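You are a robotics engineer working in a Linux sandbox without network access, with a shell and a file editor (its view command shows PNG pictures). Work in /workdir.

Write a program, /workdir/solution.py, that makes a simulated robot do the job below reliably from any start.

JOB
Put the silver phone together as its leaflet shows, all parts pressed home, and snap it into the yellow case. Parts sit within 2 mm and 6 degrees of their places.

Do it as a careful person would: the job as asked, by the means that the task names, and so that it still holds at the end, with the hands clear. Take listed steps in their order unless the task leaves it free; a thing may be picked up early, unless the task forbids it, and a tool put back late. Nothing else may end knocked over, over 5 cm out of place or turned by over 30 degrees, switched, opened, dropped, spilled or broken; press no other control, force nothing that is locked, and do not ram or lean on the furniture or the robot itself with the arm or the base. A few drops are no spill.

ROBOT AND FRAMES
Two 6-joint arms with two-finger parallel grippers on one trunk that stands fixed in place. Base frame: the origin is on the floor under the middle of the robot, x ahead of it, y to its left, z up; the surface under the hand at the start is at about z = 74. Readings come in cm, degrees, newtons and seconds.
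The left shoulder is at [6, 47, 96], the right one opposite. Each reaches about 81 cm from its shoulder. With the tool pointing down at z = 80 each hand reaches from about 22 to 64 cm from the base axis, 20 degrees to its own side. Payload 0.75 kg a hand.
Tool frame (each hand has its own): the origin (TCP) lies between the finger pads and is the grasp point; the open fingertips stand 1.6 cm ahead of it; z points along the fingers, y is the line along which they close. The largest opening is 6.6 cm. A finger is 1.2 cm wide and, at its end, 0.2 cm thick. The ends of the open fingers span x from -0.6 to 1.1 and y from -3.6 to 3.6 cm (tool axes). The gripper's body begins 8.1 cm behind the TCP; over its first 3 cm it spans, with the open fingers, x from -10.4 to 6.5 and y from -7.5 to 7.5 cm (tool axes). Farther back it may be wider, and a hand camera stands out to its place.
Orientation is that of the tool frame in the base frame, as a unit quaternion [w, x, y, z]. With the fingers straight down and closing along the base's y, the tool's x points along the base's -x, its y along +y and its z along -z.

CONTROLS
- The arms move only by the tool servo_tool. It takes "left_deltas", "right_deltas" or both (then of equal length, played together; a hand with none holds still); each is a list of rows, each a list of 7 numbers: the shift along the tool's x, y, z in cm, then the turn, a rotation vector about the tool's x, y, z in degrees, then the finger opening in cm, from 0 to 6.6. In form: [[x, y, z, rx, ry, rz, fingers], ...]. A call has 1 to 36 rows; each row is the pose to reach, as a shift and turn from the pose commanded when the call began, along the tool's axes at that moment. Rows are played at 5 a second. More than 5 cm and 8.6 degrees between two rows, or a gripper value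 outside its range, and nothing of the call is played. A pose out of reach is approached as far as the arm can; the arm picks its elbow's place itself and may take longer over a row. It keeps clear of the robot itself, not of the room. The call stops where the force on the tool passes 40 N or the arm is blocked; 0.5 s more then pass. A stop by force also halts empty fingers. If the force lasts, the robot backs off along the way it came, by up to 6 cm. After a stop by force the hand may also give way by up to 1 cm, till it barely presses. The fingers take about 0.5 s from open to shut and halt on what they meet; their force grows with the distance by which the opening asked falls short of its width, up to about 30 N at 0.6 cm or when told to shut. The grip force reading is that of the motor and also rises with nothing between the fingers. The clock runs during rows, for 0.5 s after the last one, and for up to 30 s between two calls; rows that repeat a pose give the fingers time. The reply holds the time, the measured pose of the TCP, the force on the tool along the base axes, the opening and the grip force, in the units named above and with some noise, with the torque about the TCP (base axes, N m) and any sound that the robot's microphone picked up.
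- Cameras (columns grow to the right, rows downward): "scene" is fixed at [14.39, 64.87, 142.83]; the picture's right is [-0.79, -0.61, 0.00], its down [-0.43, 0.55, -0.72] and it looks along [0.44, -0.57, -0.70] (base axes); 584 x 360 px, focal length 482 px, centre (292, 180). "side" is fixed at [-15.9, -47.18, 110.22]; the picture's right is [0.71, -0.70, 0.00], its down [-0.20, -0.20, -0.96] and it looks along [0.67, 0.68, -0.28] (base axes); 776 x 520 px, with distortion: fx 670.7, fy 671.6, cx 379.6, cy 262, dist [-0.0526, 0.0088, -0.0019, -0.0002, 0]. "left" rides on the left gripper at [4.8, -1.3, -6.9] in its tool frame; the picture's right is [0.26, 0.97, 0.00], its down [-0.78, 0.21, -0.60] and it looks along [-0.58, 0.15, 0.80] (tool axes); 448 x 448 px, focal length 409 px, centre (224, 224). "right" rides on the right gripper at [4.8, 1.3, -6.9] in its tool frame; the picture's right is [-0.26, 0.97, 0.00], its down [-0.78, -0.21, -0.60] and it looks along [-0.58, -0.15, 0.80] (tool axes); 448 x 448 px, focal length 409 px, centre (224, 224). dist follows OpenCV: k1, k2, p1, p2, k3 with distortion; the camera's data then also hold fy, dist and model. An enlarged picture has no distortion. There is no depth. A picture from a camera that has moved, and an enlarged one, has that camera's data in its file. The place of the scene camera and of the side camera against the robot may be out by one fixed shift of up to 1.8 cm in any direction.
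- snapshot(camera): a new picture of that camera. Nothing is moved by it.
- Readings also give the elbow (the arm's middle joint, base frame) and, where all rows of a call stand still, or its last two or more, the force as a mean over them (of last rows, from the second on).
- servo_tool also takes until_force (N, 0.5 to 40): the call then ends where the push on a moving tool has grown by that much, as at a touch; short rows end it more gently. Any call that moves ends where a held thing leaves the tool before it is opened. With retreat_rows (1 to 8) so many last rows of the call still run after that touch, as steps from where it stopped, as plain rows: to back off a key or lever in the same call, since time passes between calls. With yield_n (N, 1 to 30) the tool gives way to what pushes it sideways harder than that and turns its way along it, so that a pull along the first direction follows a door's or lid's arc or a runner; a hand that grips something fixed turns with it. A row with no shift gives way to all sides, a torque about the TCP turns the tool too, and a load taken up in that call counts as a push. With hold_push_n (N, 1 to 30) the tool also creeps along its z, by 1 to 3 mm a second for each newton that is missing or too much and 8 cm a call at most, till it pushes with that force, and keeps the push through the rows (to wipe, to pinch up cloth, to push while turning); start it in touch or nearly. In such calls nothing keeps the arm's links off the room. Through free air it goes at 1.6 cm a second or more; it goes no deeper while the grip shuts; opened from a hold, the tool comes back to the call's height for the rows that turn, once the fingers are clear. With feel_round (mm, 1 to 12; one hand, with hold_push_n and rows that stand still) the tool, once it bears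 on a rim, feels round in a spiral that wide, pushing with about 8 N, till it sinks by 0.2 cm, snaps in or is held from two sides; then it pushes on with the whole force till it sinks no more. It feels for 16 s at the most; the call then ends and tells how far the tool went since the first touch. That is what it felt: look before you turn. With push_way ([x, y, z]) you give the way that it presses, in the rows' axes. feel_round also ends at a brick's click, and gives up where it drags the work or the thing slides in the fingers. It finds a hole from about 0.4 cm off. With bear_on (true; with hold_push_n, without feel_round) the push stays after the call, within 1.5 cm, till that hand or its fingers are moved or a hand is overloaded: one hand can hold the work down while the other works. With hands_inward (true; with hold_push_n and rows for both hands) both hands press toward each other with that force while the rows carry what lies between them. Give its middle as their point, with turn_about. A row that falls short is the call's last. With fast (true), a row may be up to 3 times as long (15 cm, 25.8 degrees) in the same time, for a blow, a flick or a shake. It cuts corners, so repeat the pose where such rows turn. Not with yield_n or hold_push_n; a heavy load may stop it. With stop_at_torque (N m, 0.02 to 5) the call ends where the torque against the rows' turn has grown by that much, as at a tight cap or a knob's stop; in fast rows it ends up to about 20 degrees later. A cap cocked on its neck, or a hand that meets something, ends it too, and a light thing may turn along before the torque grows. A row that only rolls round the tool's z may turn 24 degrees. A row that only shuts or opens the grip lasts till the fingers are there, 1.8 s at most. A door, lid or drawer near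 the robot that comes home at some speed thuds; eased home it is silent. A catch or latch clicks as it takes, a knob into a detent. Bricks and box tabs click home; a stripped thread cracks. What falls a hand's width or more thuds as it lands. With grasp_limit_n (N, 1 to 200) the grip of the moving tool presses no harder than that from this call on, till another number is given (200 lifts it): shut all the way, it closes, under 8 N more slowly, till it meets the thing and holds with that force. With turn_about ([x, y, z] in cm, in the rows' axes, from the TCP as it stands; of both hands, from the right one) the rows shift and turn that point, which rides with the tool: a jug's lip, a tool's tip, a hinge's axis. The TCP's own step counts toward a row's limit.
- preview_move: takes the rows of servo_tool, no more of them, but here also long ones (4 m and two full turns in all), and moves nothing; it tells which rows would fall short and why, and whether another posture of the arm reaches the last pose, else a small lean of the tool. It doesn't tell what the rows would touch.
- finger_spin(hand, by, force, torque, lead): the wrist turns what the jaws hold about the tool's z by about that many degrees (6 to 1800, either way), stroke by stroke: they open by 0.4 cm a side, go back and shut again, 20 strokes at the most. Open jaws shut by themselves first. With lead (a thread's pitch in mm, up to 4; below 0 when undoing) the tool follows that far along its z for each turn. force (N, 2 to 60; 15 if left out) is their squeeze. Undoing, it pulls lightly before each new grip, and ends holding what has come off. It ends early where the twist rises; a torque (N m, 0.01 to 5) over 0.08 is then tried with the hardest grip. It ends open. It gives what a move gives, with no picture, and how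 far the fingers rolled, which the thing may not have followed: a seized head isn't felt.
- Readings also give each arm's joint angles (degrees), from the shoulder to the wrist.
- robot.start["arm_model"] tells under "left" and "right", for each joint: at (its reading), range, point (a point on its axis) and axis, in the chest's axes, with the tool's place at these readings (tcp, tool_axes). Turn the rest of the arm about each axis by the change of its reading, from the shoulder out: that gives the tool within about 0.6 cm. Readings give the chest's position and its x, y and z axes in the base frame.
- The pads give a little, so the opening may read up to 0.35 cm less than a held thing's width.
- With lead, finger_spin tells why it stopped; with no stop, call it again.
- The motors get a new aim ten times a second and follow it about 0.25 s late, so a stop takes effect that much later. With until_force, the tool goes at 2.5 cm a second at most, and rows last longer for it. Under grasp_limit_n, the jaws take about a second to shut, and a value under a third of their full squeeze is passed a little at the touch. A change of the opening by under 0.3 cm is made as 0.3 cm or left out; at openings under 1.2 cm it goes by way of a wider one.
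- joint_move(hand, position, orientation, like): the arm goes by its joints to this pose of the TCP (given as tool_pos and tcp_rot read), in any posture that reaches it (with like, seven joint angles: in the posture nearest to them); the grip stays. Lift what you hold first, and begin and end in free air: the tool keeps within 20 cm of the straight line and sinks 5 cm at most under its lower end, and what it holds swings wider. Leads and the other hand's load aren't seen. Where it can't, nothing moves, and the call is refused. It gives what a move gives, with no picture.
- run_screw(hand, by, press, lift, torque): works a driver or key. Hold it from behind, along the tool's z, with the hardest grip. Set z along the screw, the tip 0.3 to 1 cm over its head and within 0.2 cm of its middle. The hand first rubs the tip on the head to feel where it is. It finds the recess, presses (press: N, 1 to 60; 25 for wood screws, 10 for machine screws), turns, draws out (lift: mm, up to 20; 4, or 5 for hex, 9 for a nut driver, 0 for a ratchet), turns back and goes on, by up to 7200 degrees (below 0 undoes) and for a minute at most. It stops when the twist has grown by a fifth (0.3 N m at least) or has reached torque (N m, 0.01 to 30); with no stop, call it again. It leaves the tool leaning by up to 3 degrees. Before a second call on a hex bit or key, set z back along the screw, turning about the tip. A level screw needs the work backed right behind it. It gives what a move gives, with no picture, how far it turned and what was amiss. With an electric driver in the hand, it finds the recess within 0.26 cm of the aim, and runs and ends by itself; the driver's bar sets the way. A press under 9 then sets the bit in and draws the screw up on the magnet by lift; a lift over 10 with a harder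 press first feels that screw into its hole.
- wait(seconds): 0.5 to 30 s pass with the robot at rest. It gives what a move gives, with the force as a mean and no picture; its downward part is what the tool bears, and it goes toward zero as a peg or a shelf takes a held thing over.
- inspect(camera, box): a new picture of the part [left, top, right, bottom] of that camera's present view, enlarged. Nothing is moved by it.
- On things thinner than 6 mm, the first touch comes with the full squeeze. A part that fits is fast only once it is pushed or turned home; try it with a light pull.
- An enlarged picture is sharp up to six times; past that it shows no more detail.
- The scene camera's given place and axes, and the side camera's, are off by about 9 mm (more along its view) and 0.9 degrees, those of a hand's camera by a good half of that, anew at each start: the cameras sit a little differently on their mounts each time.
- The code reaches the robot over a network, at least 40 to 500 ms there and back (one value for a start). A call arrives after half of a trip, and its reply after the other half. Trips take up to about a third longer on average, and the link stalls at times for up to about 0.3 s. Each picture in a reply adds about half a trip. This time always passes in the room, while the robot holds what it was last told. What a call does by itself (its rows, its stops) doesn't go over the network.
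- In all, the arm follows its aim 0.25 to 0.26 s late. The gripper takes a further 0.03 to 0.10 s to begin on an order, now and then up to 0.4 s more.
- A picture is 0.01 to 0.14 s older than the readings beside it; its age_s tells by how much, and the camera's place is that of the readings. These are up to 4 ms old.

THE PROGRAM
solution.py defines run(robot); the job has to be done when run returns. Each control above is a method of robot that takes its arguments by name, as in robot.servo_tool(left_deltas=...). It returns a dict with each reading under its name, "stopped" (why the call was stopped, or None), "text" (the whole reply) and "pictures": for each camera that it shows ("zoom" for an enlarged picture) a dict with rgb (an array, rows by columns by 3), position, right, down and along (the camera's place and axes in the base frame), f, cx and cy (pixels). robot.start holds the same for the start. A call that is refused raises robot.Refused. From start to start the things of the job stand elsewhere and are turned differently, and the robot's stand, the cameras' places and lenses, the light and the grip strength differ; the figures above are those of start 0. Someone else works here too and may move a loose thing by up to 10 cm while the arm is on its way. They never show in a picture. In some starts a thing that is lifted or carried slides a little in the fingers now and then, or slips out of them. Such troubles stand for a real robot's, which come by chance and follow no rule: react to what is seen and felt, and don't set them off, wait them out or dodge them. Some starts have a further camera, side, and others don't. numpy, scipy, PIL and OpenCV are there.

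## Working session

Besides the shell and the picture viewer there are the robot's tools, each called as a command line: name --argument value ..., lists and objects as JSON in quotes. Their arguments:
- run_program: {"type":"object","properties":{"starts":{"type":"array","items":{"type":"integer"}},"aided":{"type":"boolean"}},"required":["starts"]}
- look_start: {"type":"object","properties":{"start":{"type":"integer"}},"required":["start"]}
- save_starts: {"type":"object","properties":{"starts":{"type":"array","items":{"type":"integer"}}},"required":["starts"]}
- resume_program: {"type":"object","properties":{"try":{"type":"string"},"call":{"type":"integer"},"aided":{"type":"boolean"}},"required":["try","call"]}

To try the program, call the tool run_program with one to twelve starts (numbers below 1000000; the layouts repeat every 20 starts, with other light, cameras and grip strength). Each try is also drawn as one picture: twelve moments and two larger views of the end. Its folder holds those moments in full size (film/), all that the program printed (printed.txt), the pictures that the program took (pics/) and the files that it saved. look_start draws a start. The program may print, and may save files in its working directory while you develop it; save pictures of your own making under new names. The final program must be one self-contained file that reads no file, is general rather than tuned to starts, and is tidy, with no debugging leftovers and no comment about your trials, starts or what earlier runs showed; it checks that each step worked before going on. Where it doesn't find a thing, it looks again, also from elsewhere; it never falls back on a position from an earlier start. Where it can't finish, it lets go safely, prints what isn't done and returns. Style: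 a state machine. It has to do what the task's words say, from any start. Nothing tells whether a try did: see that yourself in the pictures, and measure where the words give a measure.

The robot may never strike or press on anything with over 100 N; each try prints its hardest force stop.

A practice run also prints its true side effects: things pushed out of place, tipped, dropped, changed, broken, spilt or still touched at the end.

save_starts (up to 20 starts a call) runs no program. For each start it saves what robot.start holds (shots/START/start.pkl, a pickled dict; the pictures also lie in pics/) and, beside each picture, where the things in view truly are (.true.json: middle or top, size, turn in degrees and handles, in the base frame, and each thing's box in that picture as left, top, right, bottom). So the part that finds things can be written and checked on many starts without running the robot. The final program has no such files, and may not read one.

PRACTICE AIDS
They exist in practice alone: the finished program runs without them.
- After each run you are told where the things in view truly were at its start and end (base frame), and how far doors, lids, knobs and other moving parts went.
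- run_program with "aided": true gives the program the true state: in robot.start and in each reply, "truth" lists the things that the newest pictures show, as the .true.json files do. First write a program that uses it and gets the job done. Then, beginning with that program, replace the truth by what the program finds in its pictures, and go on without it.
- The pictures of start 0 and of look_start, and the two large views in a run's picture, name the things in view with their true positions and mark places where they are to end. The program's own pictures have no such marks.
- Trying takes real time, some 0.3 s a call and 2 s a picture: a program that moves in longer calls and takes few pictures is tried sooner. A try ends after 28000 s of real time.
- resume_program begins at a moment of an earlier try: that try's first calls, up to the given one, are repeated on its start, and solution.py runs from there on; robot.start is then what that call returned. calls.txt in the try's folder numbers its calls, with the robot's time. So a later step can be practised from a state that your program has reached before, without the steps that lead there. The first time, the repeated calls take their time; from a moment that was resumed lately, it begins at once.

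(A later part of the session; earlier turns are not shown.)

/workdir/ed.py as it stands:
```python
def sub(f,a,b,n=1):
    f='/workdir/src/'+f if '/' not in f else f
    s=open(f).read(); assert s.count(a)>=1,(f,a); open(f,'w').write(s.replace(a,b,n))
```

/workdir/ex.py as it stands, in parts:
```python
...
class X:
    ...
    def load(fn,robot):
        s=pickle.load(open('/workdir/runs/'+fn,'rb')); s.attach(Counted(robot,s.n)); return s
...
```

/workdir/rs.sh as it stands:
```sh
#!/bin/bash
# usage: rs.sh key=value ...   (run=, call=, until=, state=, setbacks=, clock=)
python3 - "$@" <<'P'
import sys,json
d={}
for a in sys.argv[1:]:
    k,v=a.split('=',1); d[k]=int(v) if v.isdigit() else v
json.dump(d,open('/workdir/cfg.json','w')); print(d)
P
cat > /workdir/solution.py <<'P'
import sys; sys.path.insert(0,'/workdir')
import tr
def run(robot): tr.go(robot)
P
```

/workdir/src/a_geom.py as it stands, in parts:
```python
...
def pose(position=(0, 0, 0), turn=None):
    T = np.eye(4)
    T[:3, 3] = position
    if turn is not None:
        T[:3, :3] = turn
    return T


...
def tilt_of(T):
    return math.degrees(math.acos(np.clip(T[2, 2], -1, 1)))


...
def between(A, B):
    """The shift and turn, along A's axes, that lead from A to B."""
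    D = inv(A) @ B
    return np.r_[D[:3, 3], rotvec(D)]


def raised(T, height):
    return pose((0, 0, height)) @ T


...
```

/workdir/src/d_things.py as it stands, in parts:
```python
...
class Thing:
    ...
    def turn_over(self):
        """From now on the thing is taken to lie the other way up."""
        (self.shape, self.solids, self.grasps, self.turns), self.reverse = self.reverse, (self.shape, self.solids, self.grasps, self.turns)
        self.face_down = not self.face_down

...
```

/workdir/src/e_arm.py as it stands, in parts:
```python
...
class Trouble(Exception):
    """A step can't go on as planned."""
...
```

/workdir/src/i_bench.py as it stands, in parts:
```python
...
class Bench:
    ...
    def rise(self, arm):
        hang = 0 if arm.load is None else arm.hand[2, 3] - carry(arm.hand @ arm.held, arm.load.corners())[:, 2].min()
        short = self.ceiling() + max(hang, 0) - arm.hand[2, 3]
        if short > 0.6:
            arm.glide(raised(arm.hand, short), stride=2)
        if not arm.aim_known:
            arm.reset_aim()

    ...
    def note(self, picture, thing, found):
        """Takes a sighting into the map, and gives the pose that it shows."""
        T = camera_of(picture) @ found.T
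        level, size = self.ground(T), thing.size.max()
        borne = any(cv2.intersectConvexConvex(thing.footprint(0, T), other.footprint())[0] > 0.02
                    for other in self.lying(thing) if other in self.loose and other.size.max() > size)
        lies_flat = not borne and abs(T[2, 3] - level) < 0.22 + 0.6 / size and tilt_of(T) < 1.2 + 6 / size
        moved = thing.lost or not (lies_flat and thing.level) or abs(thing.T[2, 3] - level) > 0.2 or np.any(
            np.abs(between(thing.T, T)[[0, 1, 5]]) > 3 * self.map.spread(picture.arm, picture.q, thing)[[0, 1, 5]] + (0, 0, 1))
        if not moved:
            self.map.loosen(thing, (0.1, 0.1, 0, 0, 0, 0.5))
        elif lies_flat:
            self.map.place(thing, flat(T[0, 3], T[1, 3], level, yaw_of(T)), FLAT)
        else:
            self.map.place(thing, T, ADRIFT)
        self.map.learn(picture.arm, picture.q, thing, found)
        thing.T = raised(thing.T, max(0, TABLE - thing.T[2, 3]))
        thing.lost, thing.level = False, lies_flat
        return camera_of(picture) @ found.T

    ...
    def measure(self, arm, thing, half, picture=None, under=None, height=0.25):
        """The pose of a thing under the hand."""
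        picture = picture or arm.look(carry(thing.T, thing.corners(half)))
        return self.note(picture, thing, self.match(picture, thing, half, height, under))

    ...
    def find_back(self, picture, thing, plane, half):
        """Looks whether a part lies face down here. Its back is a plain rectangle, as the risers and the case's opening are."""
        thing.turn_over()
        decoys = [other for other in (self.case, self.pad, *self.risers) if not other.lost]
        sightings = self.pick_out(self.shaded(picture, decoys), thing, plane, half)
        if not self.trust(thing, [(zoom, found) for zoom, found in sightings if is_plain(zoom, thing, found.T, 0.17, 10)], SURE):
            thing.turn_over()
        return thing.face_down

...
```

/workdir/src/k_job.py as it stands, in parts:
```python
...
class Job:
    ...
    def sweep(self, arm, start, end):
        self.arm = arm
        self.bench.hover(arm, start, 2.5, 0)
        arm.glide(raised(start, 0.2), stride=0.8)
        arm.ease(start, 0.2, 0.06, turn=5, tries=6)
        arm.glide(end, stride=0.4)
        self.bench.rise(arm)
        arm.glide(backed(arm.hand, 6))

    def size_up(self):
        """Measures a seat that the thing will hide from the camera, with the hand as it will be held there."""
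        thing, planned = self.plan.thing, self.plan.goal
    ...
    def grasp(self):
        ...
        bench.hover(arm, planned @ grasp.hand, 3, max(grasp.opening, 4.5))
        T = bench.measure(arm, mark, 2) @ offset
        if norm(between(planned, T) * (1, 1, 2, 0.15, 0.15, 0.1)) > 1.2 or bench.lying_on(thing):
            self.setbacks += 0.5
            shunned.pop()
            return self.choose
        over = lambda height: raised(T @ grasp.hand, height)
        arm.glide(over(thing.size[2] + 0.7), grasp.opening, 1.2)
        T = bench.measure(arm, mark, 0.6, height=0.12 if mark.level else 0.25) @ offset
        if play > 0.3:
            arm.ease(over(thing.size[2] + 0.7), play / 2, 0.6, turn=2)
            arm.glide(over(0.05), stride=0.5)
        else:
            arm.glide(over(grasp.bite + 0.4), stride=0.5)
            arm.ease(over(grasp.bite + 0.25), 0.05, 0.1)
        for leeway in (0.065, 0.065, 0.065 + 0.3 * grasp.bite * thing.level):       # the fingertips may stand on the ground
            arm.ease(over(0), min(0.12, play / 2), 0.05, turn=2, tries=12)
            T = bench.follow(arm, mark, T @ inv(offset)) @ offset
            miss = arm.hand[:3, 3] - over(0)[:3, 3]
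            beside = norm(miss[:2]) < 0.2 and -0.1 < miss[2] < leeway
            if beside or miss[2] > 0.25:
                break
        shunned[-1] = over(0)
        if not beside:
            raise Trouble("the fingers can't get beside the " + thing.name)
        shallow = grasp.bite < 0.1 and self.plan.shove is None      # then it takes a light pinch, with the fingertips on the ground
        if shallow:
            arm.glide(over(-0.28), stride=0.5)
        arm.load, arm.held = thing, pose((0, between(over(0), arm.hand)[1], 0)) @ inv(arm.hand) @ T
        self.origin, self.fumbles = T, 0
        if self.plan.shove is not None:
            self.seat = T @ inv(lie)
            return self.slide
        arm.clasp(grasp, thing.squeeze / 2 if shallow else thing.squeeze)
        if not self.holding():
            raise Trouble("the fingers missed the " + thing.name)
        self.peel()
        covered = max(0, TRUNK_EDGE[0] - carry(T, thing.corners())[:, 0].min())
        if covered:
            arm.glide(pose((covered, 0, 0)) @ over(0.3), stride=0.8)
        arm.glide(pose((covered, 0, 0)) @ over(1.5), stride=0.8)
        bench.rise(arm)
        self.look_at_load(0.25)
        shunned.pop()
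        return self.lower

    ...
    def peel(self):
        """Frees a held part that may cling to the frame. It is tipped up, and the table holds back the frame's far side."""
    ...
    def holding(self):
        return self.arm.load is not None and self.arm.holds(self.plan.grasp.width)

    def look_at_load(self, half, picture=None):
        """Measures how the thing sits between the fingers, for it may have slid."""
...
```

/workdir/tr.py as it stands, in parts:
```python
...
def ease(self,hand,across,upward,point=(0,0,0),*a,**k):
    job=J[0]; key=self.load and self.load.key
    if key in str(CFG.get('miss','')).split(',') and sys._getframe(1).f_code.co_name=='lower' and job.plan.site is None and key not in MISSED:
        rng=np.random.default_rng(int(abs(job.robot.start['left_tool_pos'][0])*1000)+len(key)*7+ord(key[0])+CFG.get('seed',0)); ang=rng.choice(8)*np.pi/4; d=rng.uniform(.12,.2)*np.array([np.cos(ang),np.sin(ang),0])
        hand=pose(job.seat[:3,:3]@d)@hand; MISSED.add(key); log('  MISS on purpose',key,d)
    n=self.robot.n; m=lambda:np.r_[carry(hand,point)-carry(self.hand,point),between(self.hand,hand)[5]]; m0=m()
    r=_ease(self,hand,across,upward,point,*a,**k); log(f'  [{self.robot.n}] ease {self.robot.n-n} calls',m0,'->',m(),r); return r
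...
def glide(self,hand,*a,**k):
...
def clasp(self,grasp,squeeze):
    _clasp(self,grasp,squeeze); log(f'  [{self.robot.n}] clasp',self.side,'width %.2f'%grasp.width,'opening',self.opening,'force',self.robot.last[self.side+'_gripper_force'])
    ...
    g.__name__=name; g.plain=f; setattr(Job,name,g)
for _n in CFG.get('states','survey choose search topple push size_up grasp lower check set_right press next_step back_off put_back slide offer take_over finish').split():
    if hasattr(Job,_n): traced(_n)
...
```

```bash
cd /workdir && ls -t *.py | head -8; ls runs | tail -12; for d in runs/093* runs/094*; do echo == $d; cat $d/solution.py | head -80; cat $d/log.txt | grep -v see | head -60; done
```

```text
solution.py
patch.py
t66.py
t65.py
t64.py
t63.py
tr.py
t62.py
090_start1003
090_start1004
090_start1005
090_start1006
090_start1007
090_start1008
090_start1009
091_start1007
092_start1007
093_start1007
094_start1007
095_start1007
== runs/093_start1007
import sys; sys.path.insert(0,'/workdir')
import tr
def run(robot): tr.go(robot)
  [149] pick_out shield face [(0.94, [36.8, 9.6, 73.8], 2)]
  [153] ease 0 calls [ 0.01 -0.06 -0.08  0.1 ] -> [ 0.01 -0.06 -0.08  0.1 ] -0.07887179514777642
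  [156] ease 2 calls [-0.03  0.06 -0.14  0.22] -> [-0.01  0.05 -0.03 -0.36] -0.026122897243965326
  [171] pick_out shield face [(0.93, [36.6, 9.6, 73.7], 2)]
  [177] ease 2 calls [ 0.19 -0.02 -0.07 -0.09] -> [-0.02  0.09 -0.04  0.06] -0.04114804224894897
  [178] ease 0 calls [0.02 0.01 0.01 0.03] -> [0.02 0.01 0.01 0.03] 0.006998347666836935
  [193] pick_out shield face [(0.93, [36.6, 9.7, 73.8], 2)]
  [198] ease 1 calls [ 0.12 -0.1   0.12 -0.15] -> [ 0.02 -0.02  0.08  0.01] 0.11777573551330534
  [199] ease 0 calls [ 0.05  0.06  0.   -0.02] -> [ 0.05  0.06  0.   -0.02] 0.004608711231554707
  [214] pick_out shield face [(0.94, [36.5, 9.6, 73.8], 2)]
  [219] ease 1 calls [ 0.02 -0.11  0.03 -0.2 ] -> [ 0.04  0.03 -0.02  0.16] 0.03321487102982701
  [220] ease 0 calls [ 0.07 -0.02  0.02  0.23] -> [ 0.07 -0.02  0.02  0.23] 0.01766254368915554
  [235] pick_out shield face [(0.95, [36.5, 9.7, 73.8], 2)]
  [239] ease 0 calls [-0.03 -0.06  0.01  0.02] -> [-0.03 -0.06  0.01  0.02] 0.008664943980264184
  [241] ease 1 calls [ 0.05 -0.13 -0.03 -0.02] -> [ 0.05  0.03 -0.04  0.13] -0.03279153674601787
  [246] stopped: stopped in row 3 (left hand): the held thing left the tool; the commanded pose is now the measured one
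  [253] pick_out shield face [(0.95, [36.5, 9.7, 73.8], 2)]
  [258] ease 1 calls [-0.05 -0.15  0.19 -0.11] -> [ 0.03 -0.02  0.09  0.15] 0.18542347617815835
  [259] ease 0 calls [ 0.04 -0.06  0.05  0.01] -> [ 0.04 -0.06  0.05  0.01] 0.04922153548156416
  [264] stopped: stopped in row 4 (left hand): the held thing left the tool; the commanded pose is now the measured one
  [271] pick_out shield face [(0.94, [36.5, 9.7, 73.8], 2)]
  [276] ease 1 calls [ 0.15 -0.12 -0.   -0.13] -> [ 0.    0.08 -0.03  0.27] -0.004145685670664534
  [277] ease 0 calls [-0.01  0.06  0.01 -0.32] -> [-0.01  0.06  0.01 -0.32] 0.01212309057244454
  [282] stopped: stopped in row 1 (left hand): the held thing left the tool; the commanded pose is now the measured one
  [289] pick_out shield face [(0.94, [36.5, 9.7, 73.8], 2)]
  [293] ease 0 calls [-0.04  0.04 -0.18  0.15] -> [-0.04  0.04 -0.18  0.15] -0.18003659598990396
  [294] ease 0 calls [-0.01  0.   -0.01  0.17] -> [-0.01  0.   -0.01  0.17] -0.010286581921832294
  [299] stopped: stopped in row 4 (left hand): the held thing left the tool; the commanded pose is now the measured one
== runs/094_start1007
import sys; sys.path.insert(0,'/workdir')
import tr
def run(robot): tr.go(robot)
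  [151] ease 0 calls [ 0.08  0.02 -0.08 -0.  ] -> [ 0.08  0.02 -0.08 -0.  ] -0.07625383105089156
  [166] ease 0 calls [ 0.07 -0.03 -0.05 -0.02] -> [ 0.07 -0.03 -0.05 -0.02] -0.050557507885471864
  [181] ease 0 calls [ 0.03 -0.01 -0.07  0.02] -> [ 0.03 -0.01 -0.07  0.02] -0.0692745970463875
  [198] ease 1 calls [-0.04 -0.06 -0.13  0.02] -> [ 0.03 -0.   -0.07  0.01] -0.07196936827470779
  [202] stopped: stopped in row 4 (left hand): the held thing left the tool; the commanded pose is now the measured one
  [211] ease 1 calls [ 0.01  0.04 -0.16  0.  ] -> [-0.03 -0.02 -0.08 -0.01] -0.0794179796519785
  [227] ease 1 calls [ 0.09 -0.09  0.04  0.04] -> [-0.01  0.01  0.03  0.04] 0.03643111453065728
  [231] stopped: stopped in row 4 (left hand): the held thing left the tool; the commanded pose is now the measured one
  [240] ease 1 calls [ 0.05  0.04 -0.16  0.21] -> [-0.03  0.02 -0.07 -0.16] -0.06688972152180384
  [258] ease 3 calls [ 0.05  0.04 -0.22  0.1 ] -> [ 0.01  0.05 -0.01  0.07] 0.05737562707919608
  [277] ease 3 calls [-0.04  0.07 -0.29 -0.01] -> [ 0.01 -0.01  0.05  0.07] 0.05480703481501337
  [293] ease 1 calls [ 0.03  0.06 -0.14 -0.12] -> [-0.01  0.01 -0.01  0.09] -0.01465403176906932
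  [309] ease 1 calls [-0.08  0.1  -0.08  0.1 ] -> [ 0.05 -0.01 -0.06  0.11] -0.06290632222041381
  [313] stopped: stopped in row 4 (left hand): the held thing left the tool; the commanded pose is now the measured one
  [325] ease 4 calls [-0.01 -0.11 -0.11 -0.02] -> [-0.08  0.   -0.01  0.05] -0.006895984334136074
  [345] ease 5 calls [-0.03  0.09 -0.1   0.1 ] -> [-0.    0.01  0.05 -0.26] 0.04750069667228729
  [362] ease 1 calls [ 0.03  0.05 -0.12 -0.28] -> [ 0.01 -0.06 -0.05  0.13] -0.04565126708489231
  [380] ease 3 calls [-0.07  0.08 -0.13  0.24] -> [ 0.01 -0.07 -0.03 -0.01] 0.0010930295900237752
  [384] stopped: stopped in row 4 (left hand): the held thing left the tool; the commanded pose is now the measured one
  [392] ease 0 calls [ 0.06  0.04  0.06 -0.24] -> [ 0.06  0.04  0.06 -0.24] 0.05669494752092419
  [396] stopped: stopped in row 4 (left hand): the held thing left the tool; the commanded pose is now the measured one
  [405] ease 1 calls [-0.    0.   -0.08 -0.02] -> [ 0.03 -0.06  0.05 -0.04] 0.04829013687010786
  [420] ease 0 calls [ 0.04  0.05 -0.08 -0.21] -> [ 0.04  0.05 -0.08 -0.21] -0.07594775907936935
  [437] ease 1 calls [ 0.02  0.01 -0.25  0.09] -> [ 0.02 -0.   -0.06  0.08] -0.05970201389148144
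  [441] stopped: stopped in row 4 (left hand): the held thing left the tool; the commanded pose is now the measured one
  [452] ease 3 calls [ 0.11 -0.06 -0.23  0.07] -> [0.01 0.03 0.04 0.16] 0.09830665818751072
  [456] stopped: stopped in row 3 (left hand): the held thing left the tool; the commanded pose is now the measured one
  [466] ease 2 calls [-0.05 -0.04 -0.17 -0.08] -> [ 0.01  0.01 -0.06  0.05] -0.055102819483451526
  [470] stopped: stopped in row 4 (left hand): the held thing left the tool; the commanded pose is now the measured one
  [479] ease 1 calls [ 0.03 -0.03 -0.1  -0.15] -> [-0.03  0.06 -0.06  0.25] -0.06054008277480705
  [494] ease 0 calls [-0.01 -0.05 -0.07  0.1 ] -> [-0.01 -0.05 -0.07  0.1 ] -0.07248059901719728
  [510] ease 0 calls [-0.03 -0.06 -0.05  0.01] -> [-0.03 -0.06 -0.05  0.01] -0.05273155386315409
  [514] stopped: stopped in row 4 (left hand): the held thing left the tool; the commanded pose is now the measured one
  [522] ease 0 calls [ 0.04 -0.01 -0.04  0.06] -> [ 0.04 -0.01 -0.04  0.06] -0.04091405536847503
  [526] stopped: stopped in row 3 (left hand): the held thing left the tool; the commanded pose is now the measured one
  [535] ease 1 calls [ 0.02  0.11 -0.14 -0.06] -> [-0.02 -0.   -0.06 -0.07] -0.06337817260586576
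  [551] ease 1 calls [ 0.1  -0.04 -0.11 -0.04] -> [ 0.   -0.02  0.06 -0.05] 0.062276985776378524
  [567] ease 1 calls [-0.02  0.   -0.1  -0.09] -> [-0.02 -0.   -0.05  0.05] -0.05178623064909971
  [574] stopped: stopped in row 4 (left hand): the held thing left the tool; the commanded pose is now the measured one
  [583] ease 1 calls [ 0.06 -0.07 -0.03 -0.2 ] -> [-0.04  0.05 -0.08 -0.2 ] -0.028897545481399334
  [587] stopped: stopped in row 3 (left hand): the force on the tool passed its limit at 63 N (the readings are from after the stop); the commanded pose is now the measured one
  measure failed shield 0.17 1.0 true [38.7, 8.5] z[74.0, 74.1] yaw -85.0 tilt 0
  [595] pick_out shield face [(0.9, [38.5, 8.7, 73.9], 3)]
  [601] ease 1 calls [-0.   -0.02 -0.2  -0.18] -> [-0.04  0.02 -0.04  0.16] -0.04150032769855727
```

```bash
cd /workdir && grep -l "pinch\|0.24\|press" t6[2-6].py; cat t66.py | head -70; echo ------; cat runs/094_start1007/printed.txt | head -60; cat runs/093_start1007/printed.txt | head -30
```

```text
from dev import *
import tr
ims=[]
for r in ['082_start125','082_start122','082_start126','082_start120']:
    fs=sorted(glob.glob(f'/workdir/runs/{r}/ck_*.pkl'),key=lambda f:int(f.split('_')[-1][:-4]))
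    job,name,truth=pickle.load(open(fs[len(fs)//2],'rb'))
    d=depth_within(reshaped(job.bench.chart.low,cv2.MORPH_CLOSE,2))
    im=np.dstack([np.clip(d/4,0,1)*200]*3).astype(np.uint8)
    for t in job.bench.lying(): cv2.polylines(im,[np.round((t.footprint()-GRID[0,0])[:,::-1]/CELL).astype(np.int32)],True,(255,0,0),1)
    ims.append(cv2.resize(im,None,fx=2,fy=2,interpolation=cv2.INTER_NEAREST))
cv2.imwrite('/workdir/v/a.png',np.vstack([np.hstack(ims[:2]),np.hstack(ims[2:])])[:,:,::-1])
------
A 0 held Tz 74.00 tip -0.00 -0.00 dy 0.01 rx -0.0 ry -0.2 -0.03 -0.03
B 0 held Tz 73.99 tip 0.03 0.02 dy 0.02 rx -0.1 ry -0.1 -0.02 -0.02
C 0 held Tz 74.00 tip 0.00 0.01 dy 0.00 rx 0.1 ry -0.1 -0.03 -0.03
D 0 lost Tz 73.99 tip 0.02 0.03 dy 0.00 rx 0.1 ry -0.1 -0.03 -1.67
E 0 held Tz 74.01 tip 0.02 0.02 dy 0.06 rx -0.1 ry -0.1 -0.06 -0.06
A 90 lost Tz 74.02 tip 0.01 0.02 dy -0.09 rx 0.3 ry -0.0 -0.06 -1.89
B 90 held Tz 74.03 tip 0.00 0.00 dy -0.04 rx 0.2 ry -0.0 -0.03 -0.03
C 90 held Tz 74.07 tip -0.05 -0.05 dy -0.02 rx 0.3 ry -0.0 -0.06 -0.06
D 90 held Tz 74.09 tip -0.09 -0.06 dy -0.10 rx 0.3 ry -0.0 -0.06 -0.06
E 90 held Tz 74.07 tip -0.04 -0.05 dy -0.07 rx 0.3 ry 0.1 -0.08 -0.08
A 0 lost Tz 74.00 tip 0.04 0.04 dy -0.01 rx 0.0 ry -0.0 -0.03 -1.67
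B 0 held Tz 74.02 tip 0.02 0.02 dy 0.07 rx -0.0 ry -0.1 -0.02 -0.02
C 0 held Tz 73.99 tip 0.03 0.05 dy 0.00 rx -0.0 ry -0.1 -0.02 -0.02
D 0 held Tz 74.01 tip 0.02 0.02 dy 0.09 rx -0.2 ry -0.3 -0.03 -0.03
E 0 lost Tz 74.02 tip -0.01 -0.02 dy 0.04 rx 0.0 ry -0.4 -0.06 -1.61
A 90 lost Tz 74.02 tip -0.00 -0.00 dy -0.12 rx 0.2 ry -0.1 -0.06 -1.89
B 90 held Tz 74.03 tip 0.03 0.02 dy -0.06 rx 0.1 ry -0.1 -0.01 -0.01
C 90 held Tz 74.03 tip 0.01 0.00 dy -0.13 rx 0.4 ry 0.0 -0.03 -0.03
D 90 lost Tz 74.03 tip -0.03 -0.01 dy -0.12 rx 0.2 ry 0.1 -0.06 -0.92
E 90 lost Tz 74.04 tip -0.00 0.02 dy -0.04 rx 0.1 ry -0.0 -0.08 -1.89
A 0 lost Tz 74.03 tip 0.01 0.01 dy 0.01 rx -0.1 ry -0.2 -0.02 -1.67
B 0 held Tz 74.03 tip -0.00 -0.01 dy 0.01 rx -0.1 ry -0.4 0.00 0.00
C 0 held Tz 74.02 tip 0.02 0.02 dy 0.06 rx -0.0 ry -0.3 -0.03 -0.03
D 0 lost Tz 74.02 tip -0.01 -0.01 dy 0.10 rx -0.2 ry -0.2 -0.03 -1.67
E 0 lost Tz 74.02 tip 0.02 0.04 dy -0.01 rx 0.0 ry -0.0 -0.06 -1.67
A 90 held Tz 74.03 tip 0.01 0.01 dy -0.13 rx 0.1 ry -0.1 -0.06 -0.06
B 90 held Tz 74.03 tip -0.01 -0.01 dy -0.12 rx 0.1 ry -0.1 -0.04 -0.04
C 90 lost Tz 74.05 tip -0.00 -0.00 dy -0.10 rx 0.2 ry -0.2 -0.06 -1.89
D 90 lost Tz 74.04 tip -0.01 0.01 dy -0.10 rx 0.2 ry 0.1 -0.06 -0.85
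E 90 held Tz 74.04 tip -0.03 -0.02 dy 0.01 rx 0.1 ry -0.0 -0.08 -0.08
stopped by cfg
calls 611 pics 63 clock 792
depth 0.2 force 10 turn 0 lean 0 tip z 0.02 0.02 opening 1.64 1.64 held true z [75.5, 75.7] tilt 1
depth 0.3 force 10 turn 0 lean 0 tip z 0.02 0.02 opening 1.64 1.64 held true z [75.5, 75.7] tilt 1
depth 0.2 force 4 turn 0 lean 0 tip z 0.00 0.01 opening 1.67 1.67 held true z [75.7, 75.8] tilt 0
depth 0.3 force 4 turn 90 lean 0 tip z -0.01 -0.01 opening 1.88 1.88 held true z [75.5, 75.7] tilt 0
depth 0.12 force 3 turn 0 lean 0 tip z 0.04 0.09 opening 1.67 0.0 stopped true z [74.0, 74.1] tilt 0
depth 0.25 force 6 turn 90 lean 0 tip z -0.00 0.02 opening 1.85 0.0 stopped true z [74.0, 74.1] tilt 0
depth 0.45 force 5 turn 0 lean 0 tip z 0.06 0.13 opening 1.47 0.0 stopped true z [74.0, 74.1] tilt 0
depth 0.2 force 2 turn 0 lean 0 tip z 0.02 0.07 opening 1.67 0.0 stopped true z [74.0, 74.1] tilt 0
stopped by cfg
calls 303 pics 40 clock 394
```

```bash
cd /workdir && cp -r src old/src_ctx15 && cat > /tmp/e1.py <<'E'
from ed import sub
sub('i_bench.py','''        """Looks whether a part lies face down here. Its back is a plain rectangle, as the risers and the case's opening are."""
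        thing.turn_over()
        decoys = [other for other in (self.case, self.pad, *self.risers) if not other.lost]
''','''        """Looks whether a part lies face down here.

        Its back is a plain rectangle, as the risers and the case's opening are, and the shield's is like the frame's pockets."""
        thing.turn_over()
        decoys = [self.case, self.pad, *self.risers] + [self.frame] * (thing.key == "shield")
        decoys = [other for other in decoys if not other.lost]
''')
sub('i_bench.py','''        lies_flat = not borne and abs(T[2, 3] - level) < 0.22 + 0.6 / size and tilt_of(T) < 1.2 + 6 / size
''','''        doubt = 1 + (thing.face_down and T[2, 3] < TABLE)       # a plain back tells little of its height
        lies_flat = not borne and abs(T[2, 3] - level) < 0.22 + 0.6 * doubt / size and tilt_of(T) < 1.2 + 6 * doubt / size
''')
sub('k_job.py','''        T = bench.measure(arm, mark, 0.6, height=0.12 if mark.level else 0.25) @ offset
        if play > 0.3:
''','''        T = bench.measure(arm, mark, 0.6, height=0.12 if mark.level else 0.25) @ offset
        if grasp.bite < 0.1 and thing.level:
            return self.pinch
        if play > 0.3:
''')
sub('k_job.py','''        shallow = grasp.bite < 0.1 and self.plan.shove is None      # then it takes a light pinch, with the fingertips on the ground
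        if shallow:
            arm.glide(over(-0.28), stride=0.5)
        arm.load, arm.held = thing, pose((0, between(over(0), arm.hand)[1], 0)) @ inv(arm.hand) @ T
        self.origin, self.fumbles = T, 0
        if self.plan.shove is not None:
            self.seat = T @ inv(lie)
            return self.slide
        arm.clasp(grasp, thing.squeeze / 2 if shallow else thing.squeeze)
        if not self.holding():
            raise Trouble("the fingers missed the " + thing.name)
        self.peel()
''','''        self.take(T)
        if self.plan.shove is not None:
            self.seat = T @ inv(lie)
            return self.slide
        arm.clasp(grasp, thing.squeeze)
        return self.lift

    def pinch(self):
        """Takes a thin thing off a bare top: lightly, and with the fingertips pressed on that top."""
        arm, thing, grasp = self.arm, self.plan.thing, self.plan.grasp
        hand = thing.T @ grasp.hand
        arm.glide(raised(hand, 0.1), min(grasp.opening, grasp.width + 0.7), 0.5)
        arm.ease(hand, 0.1, 0.1, turn=1.5, tries=6)
        self.take(thing.T)
        arm.glide(raised(hand, -0.28), stride=0.5)
        arm.clasp(grasp, 5)
        arm.glide(raised(hand, 0.4), stride=0.3)
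        return self.lift

    def take(self, T):
        """Notes the thing, which lies in this pose, as the load. The jaws will centre it."""
        arm = self.arm
        arm.load, arm.held = self.plan.thing, pose((0, between(T @ self.plan.grasp.hand, arm.hand)[1], 0)) @ inv(arm.hand) @ T
        self.origin, self.fumbles = T, 0

    def lift(self):
        arm, thing, T = self.arm, self.plan.thing, self.origin
        over = lambda height: raised(T @ self.plan.grasp.hand, height)
        if not self.holding():
            raise Trouble("the fingers missed the " + thing.name)
        self.peel()
''')
sub('k_job.py','''        bench.rise(arm)
        self.look_at_load(0.25)
        shunned.pop()
        return self.lower
''','''        self.bench.rise(arm)
        self.look_at_load(0.25)
        self.planner.shunned.pop()
        return self.lower
''')
E
python3 /tmp/e1.py 2>&1 || PYTHONPATH=. python3 /tmp/e1.py; sed -i "s/'survey choose search topple push size_up grasp lower/'survey choose search topple push size_up grasp pinch lift lower/" tr.py; grep -n "pinch lift" tr.py; sed -n '/def grasp/,/def slide/p' src/k_job.py; ./rs.sh run=091_start1007 call=139 state=back_off steps=1
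```

```text
167:for _n in CFG.get('states','survey choose search topple push size_up grasp pinch lift lower check set_right press next_step back_off put_back slide offer take_over finish').split():
    def grasp(self):
        bench, arm, thing, grasp = self.bench, self.arm, self.plan.thing, self.plan.grasp
        lie, self.lie = self.lie if thing is self.steps[0] else None, None
        mark, offset = (thing, np.eye(4)) if lie is None or thing.wide else (thing.base, thing.seat @ lie)      # what the camera goes by
        planned, play = thing.T, (grasp.opening - grasp.width) / 2
        shunned = self.planner.shunned
        shunned.append(planned @ grasp.hand)        # until it has worked
        bench.hover(arm, planned @ grasp.hand, 3, max(grasp.opening, 4.5))
        T = bench.measure(arm, mark, 2) @ offset
        if norm(between(planned, T) * (1, 1, 2, 0.15, 0.15, 0.1)) > 1.2 or bench.lying_on(thing):
            self.setbacks += 0.5
            shunned.pop()
            return self.choose
        over = lambda height: raised(T @ grasp.hand, height)
        arm.glide(over(thing.size[2] + 0.7), grasp.opening, 1.2)
        T = bench.measure(arm, mark, 0.6, height=0.12 if mark.level else 0.25) @ offset
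        if grasp.bite < 0.1 and thing.level:
            return self.pinch
        if play > 0.3:
            arm.ease(over(thing.size[2] + 0.7), play / 2, 0.6, turn=2)
            arm.glide(over(0.05), stride=0.5)
        else:
            arm.glide(over(grasp.bite + 0.4), stride=0.5)
            arm.ease(over(grasp.bite + 0.25), 0.05, 0.1)
        for leeway in (0.065, 0.065, 0.065 + 0.3 * grasp.bite * thing.level):       # the fingertips may stand on the ground
            arm.ease(over(0), min(0.12, play / 2), 0.05, turn=2, tries=12)
            T = bench.follow(arm, mark, T @ inv(offset)) @ offset
            miss = arm.hand[:3, 3] - over(0)[:3, 3]
            beside = norm(miss[:2]) < 0.2 and -0.1 < miss[2] < leeway
            if beside or miss[2] > 0.25:
                break
        shunned[-1] = over(0)
        if not beside:
            raise Trouble("the fingers can't get beside the " + thing.name)
        self.take(T)
        if self.plan.shove is not None:
            self.seat = T @ inv(lie)
            return self.slide
        arm.clasp(grasp, thing.squeeze)
        return self.lift

    def pinch(self):
        """Takes a thin thing off a bare top: lightly, and with the fingertips pressed on that top."""
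        arm, thing, grasp = self.arm, self.plan.thing, self.plan.grasp
        hand = thing.T @ grasp.hand
        arm.glide(raised(hand, 0.1), min(grasp.opening, grasp.width + 0.7), 0.5)
        arm.ease(hand, 0.1, 0.1, turn=1.5, tries=6)
        self.take(thing.T)
        arm.glide(raised(hand, -0.28), stride=0.5)
        arm.clasp(grasp, 5)
        arm.glide(raised(hand, 0.4), stride=0.3)
        return self.lift

    def take(self, T):
        """Notes the thing, which lies in this pose, as the load. The jaws will centre it."""
        arm = self.arm
        arm.load, arm.held = self.plan.thing, pose((0, between(T @ self.plan.grasp.hand, arm.hand)[1], 0)) @ inv(arm.hand) @ T
        self.origin, self.fumbles = T, 0

    def lift(self):
        arm, thing, T = self.arm, self.plan.thing, self.origin
        over = lambda height: raised(T @ self.plan.grasp.hand, height)
        if not self.holding():
            raise Trouble("the fingers missed the " + thing.name)
        self.peel()
        covered = max(0, TRUNK_EDGE[0] - carry(T, thing.corners())[:, 0].min())
        if covered:
            arm.glide(pose((covered, 0, 0)) @ over(0.3), stride=0.8)
        arm.glide(pose((covered, 0, 0)) @ over(1.5), stride=0.8)
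        self.bench.rise(arm)
        self.look_at_load(0.25)
        self.planner.shunned.pop()
        return self.lower

    def slide(self):
{'run': '091_start1007', 'call': 139, 'state': 'back_off', 'steps': 1}
```

```bash
cd /workdir && PYTHONPATH=. python3 -c "
from ed import sub
sub('k_job.py','if grasp.bite < 0.1 and thing.level:','if grasp.bite < 0.1 and thing.level and thing.small:')"
```

```text
(no output)
```

resume_program --try "090_start1007" --call 139 --aided true

```text
start 1007: the program ran to its end; ended at 421 s after 154 calls; force stops 0; side effects: none; picture: runs/096_start1007/film.png
truly, at the start (base frame, cm): yellow phone case middle [51.9, -0.3, 74.4], turned -65.0 degrees; earpiece speaker middle [41.1, 28.0, 75.5], turned 8.0 degrees; square loudspeaker middle [39.9, -23.2, 75.5], turned -109.0 degrees; vibration motor middle [39.3, -28.7, 75.5], turned -17.0 degrees; silver phone frame middle [36.1, -2.5, 74.3], turned -86.0 degrees; green logic board middle [50.5, 18.7, 75.4], turned -82.0 degrees; steel shield lid middle [51.1, 24.4, 75.4], turned -68.0 degrees; camera module middle [50.0, 29.2, 75.5], turned -91.0 degrees; blue charging board middle [40.6, -17.8, 75.5], turned -89.0 degrees; slim red battery middle [51.8, 6.3, 75.1], turned -178.0 degrees; black touch screen middle [48.4, -24.3, 75.4], turned -100.0 degrees; square parts board middle [46.0, 23.1, 74.6], turned -82.0 degrees; square parts board middle [44.9, -23.9, 74.6], turned -97.0 degrees; smartphone leaflet middle [69.8, 8.4, 87.3], turned -91.0 degrees
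truly, at the end (base frame, cm): yellow phone case middle [51.9, -0.3, 74.4], turned -65.0 degrees; earpiece speaker middle [41.1, 28.0, 75.5], turned 8.0 degrees; square loudspeaker middle [39.9, -23.2, 75.5], turned -109.0 degrees; vibration motor middle [39.3, -28.7, 75.5], turned -17.0 degrees; silver phone frame middle [30.6, -0.2, 74.3], turned -86.0 degrees; green logic board middle [30.4, 2.7, 74.3], turned -86.0 degrees; steel shield lid middle [30.3, 2.7, 74.5], turned -86.0 degrees; camera module middle [50.0, 29.2, 75.5], turned -91.0 degrees; blue charging board middle [40.6, -17.8, 75.5], turned -89.0 degrees; slim red battery middle [51.8, 6.3, 75.1], turned -178.0 degrees; black touch screen middle [48.4, -24.3, 75.4], turned -100.0 degrees; square parts board middle [46.0, 23.1, 74.6], turned -82.0 degrees; square parts board middle [44.9, -23.9, 74.6], turned -97.0 degrees; blue silicone pad middle [42.0, -58.8, 75.4], turned -88.0 degrees; smartphone leaflet middle [69.8, 8.4, 87.3], turned -91.0 degrees; open red phone middle [50.2, -58.8, 75.6], turned -93.0 degrees
Not yet in its seat: shield lid
[161] lift shield: Setback: stopped in row 4 (left hand): the held thing left the tool; the commanded pose is now the measured one
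Not yet in its seat: shield lid
[182] lift shield: Setback: stopped in row 4 (left hand): the held thing left the tool; the commanded pose is now the measured one
Not yet in its seat: shield lid
[203] lift shield: Setback: stopped in row 3 (left hand): the held thing left the tool; the commanded pose is now the measured one
Not yet in its seat: shield lid
[225] lift shield: Setback: stopped in row 4 (left hand): the held thing left the tool; the commanded pose is now the measured one
Not yet in its seat: shield lid
[245] grasp shield: Setback: stopped in row 2 (left hand): the held thing left the tool; the commanded pose is now the measured one
Not yet in its seat: shield lid
Pressed home: shield lid
stopped by cfg
calls 293 pics 49 clock 420
```

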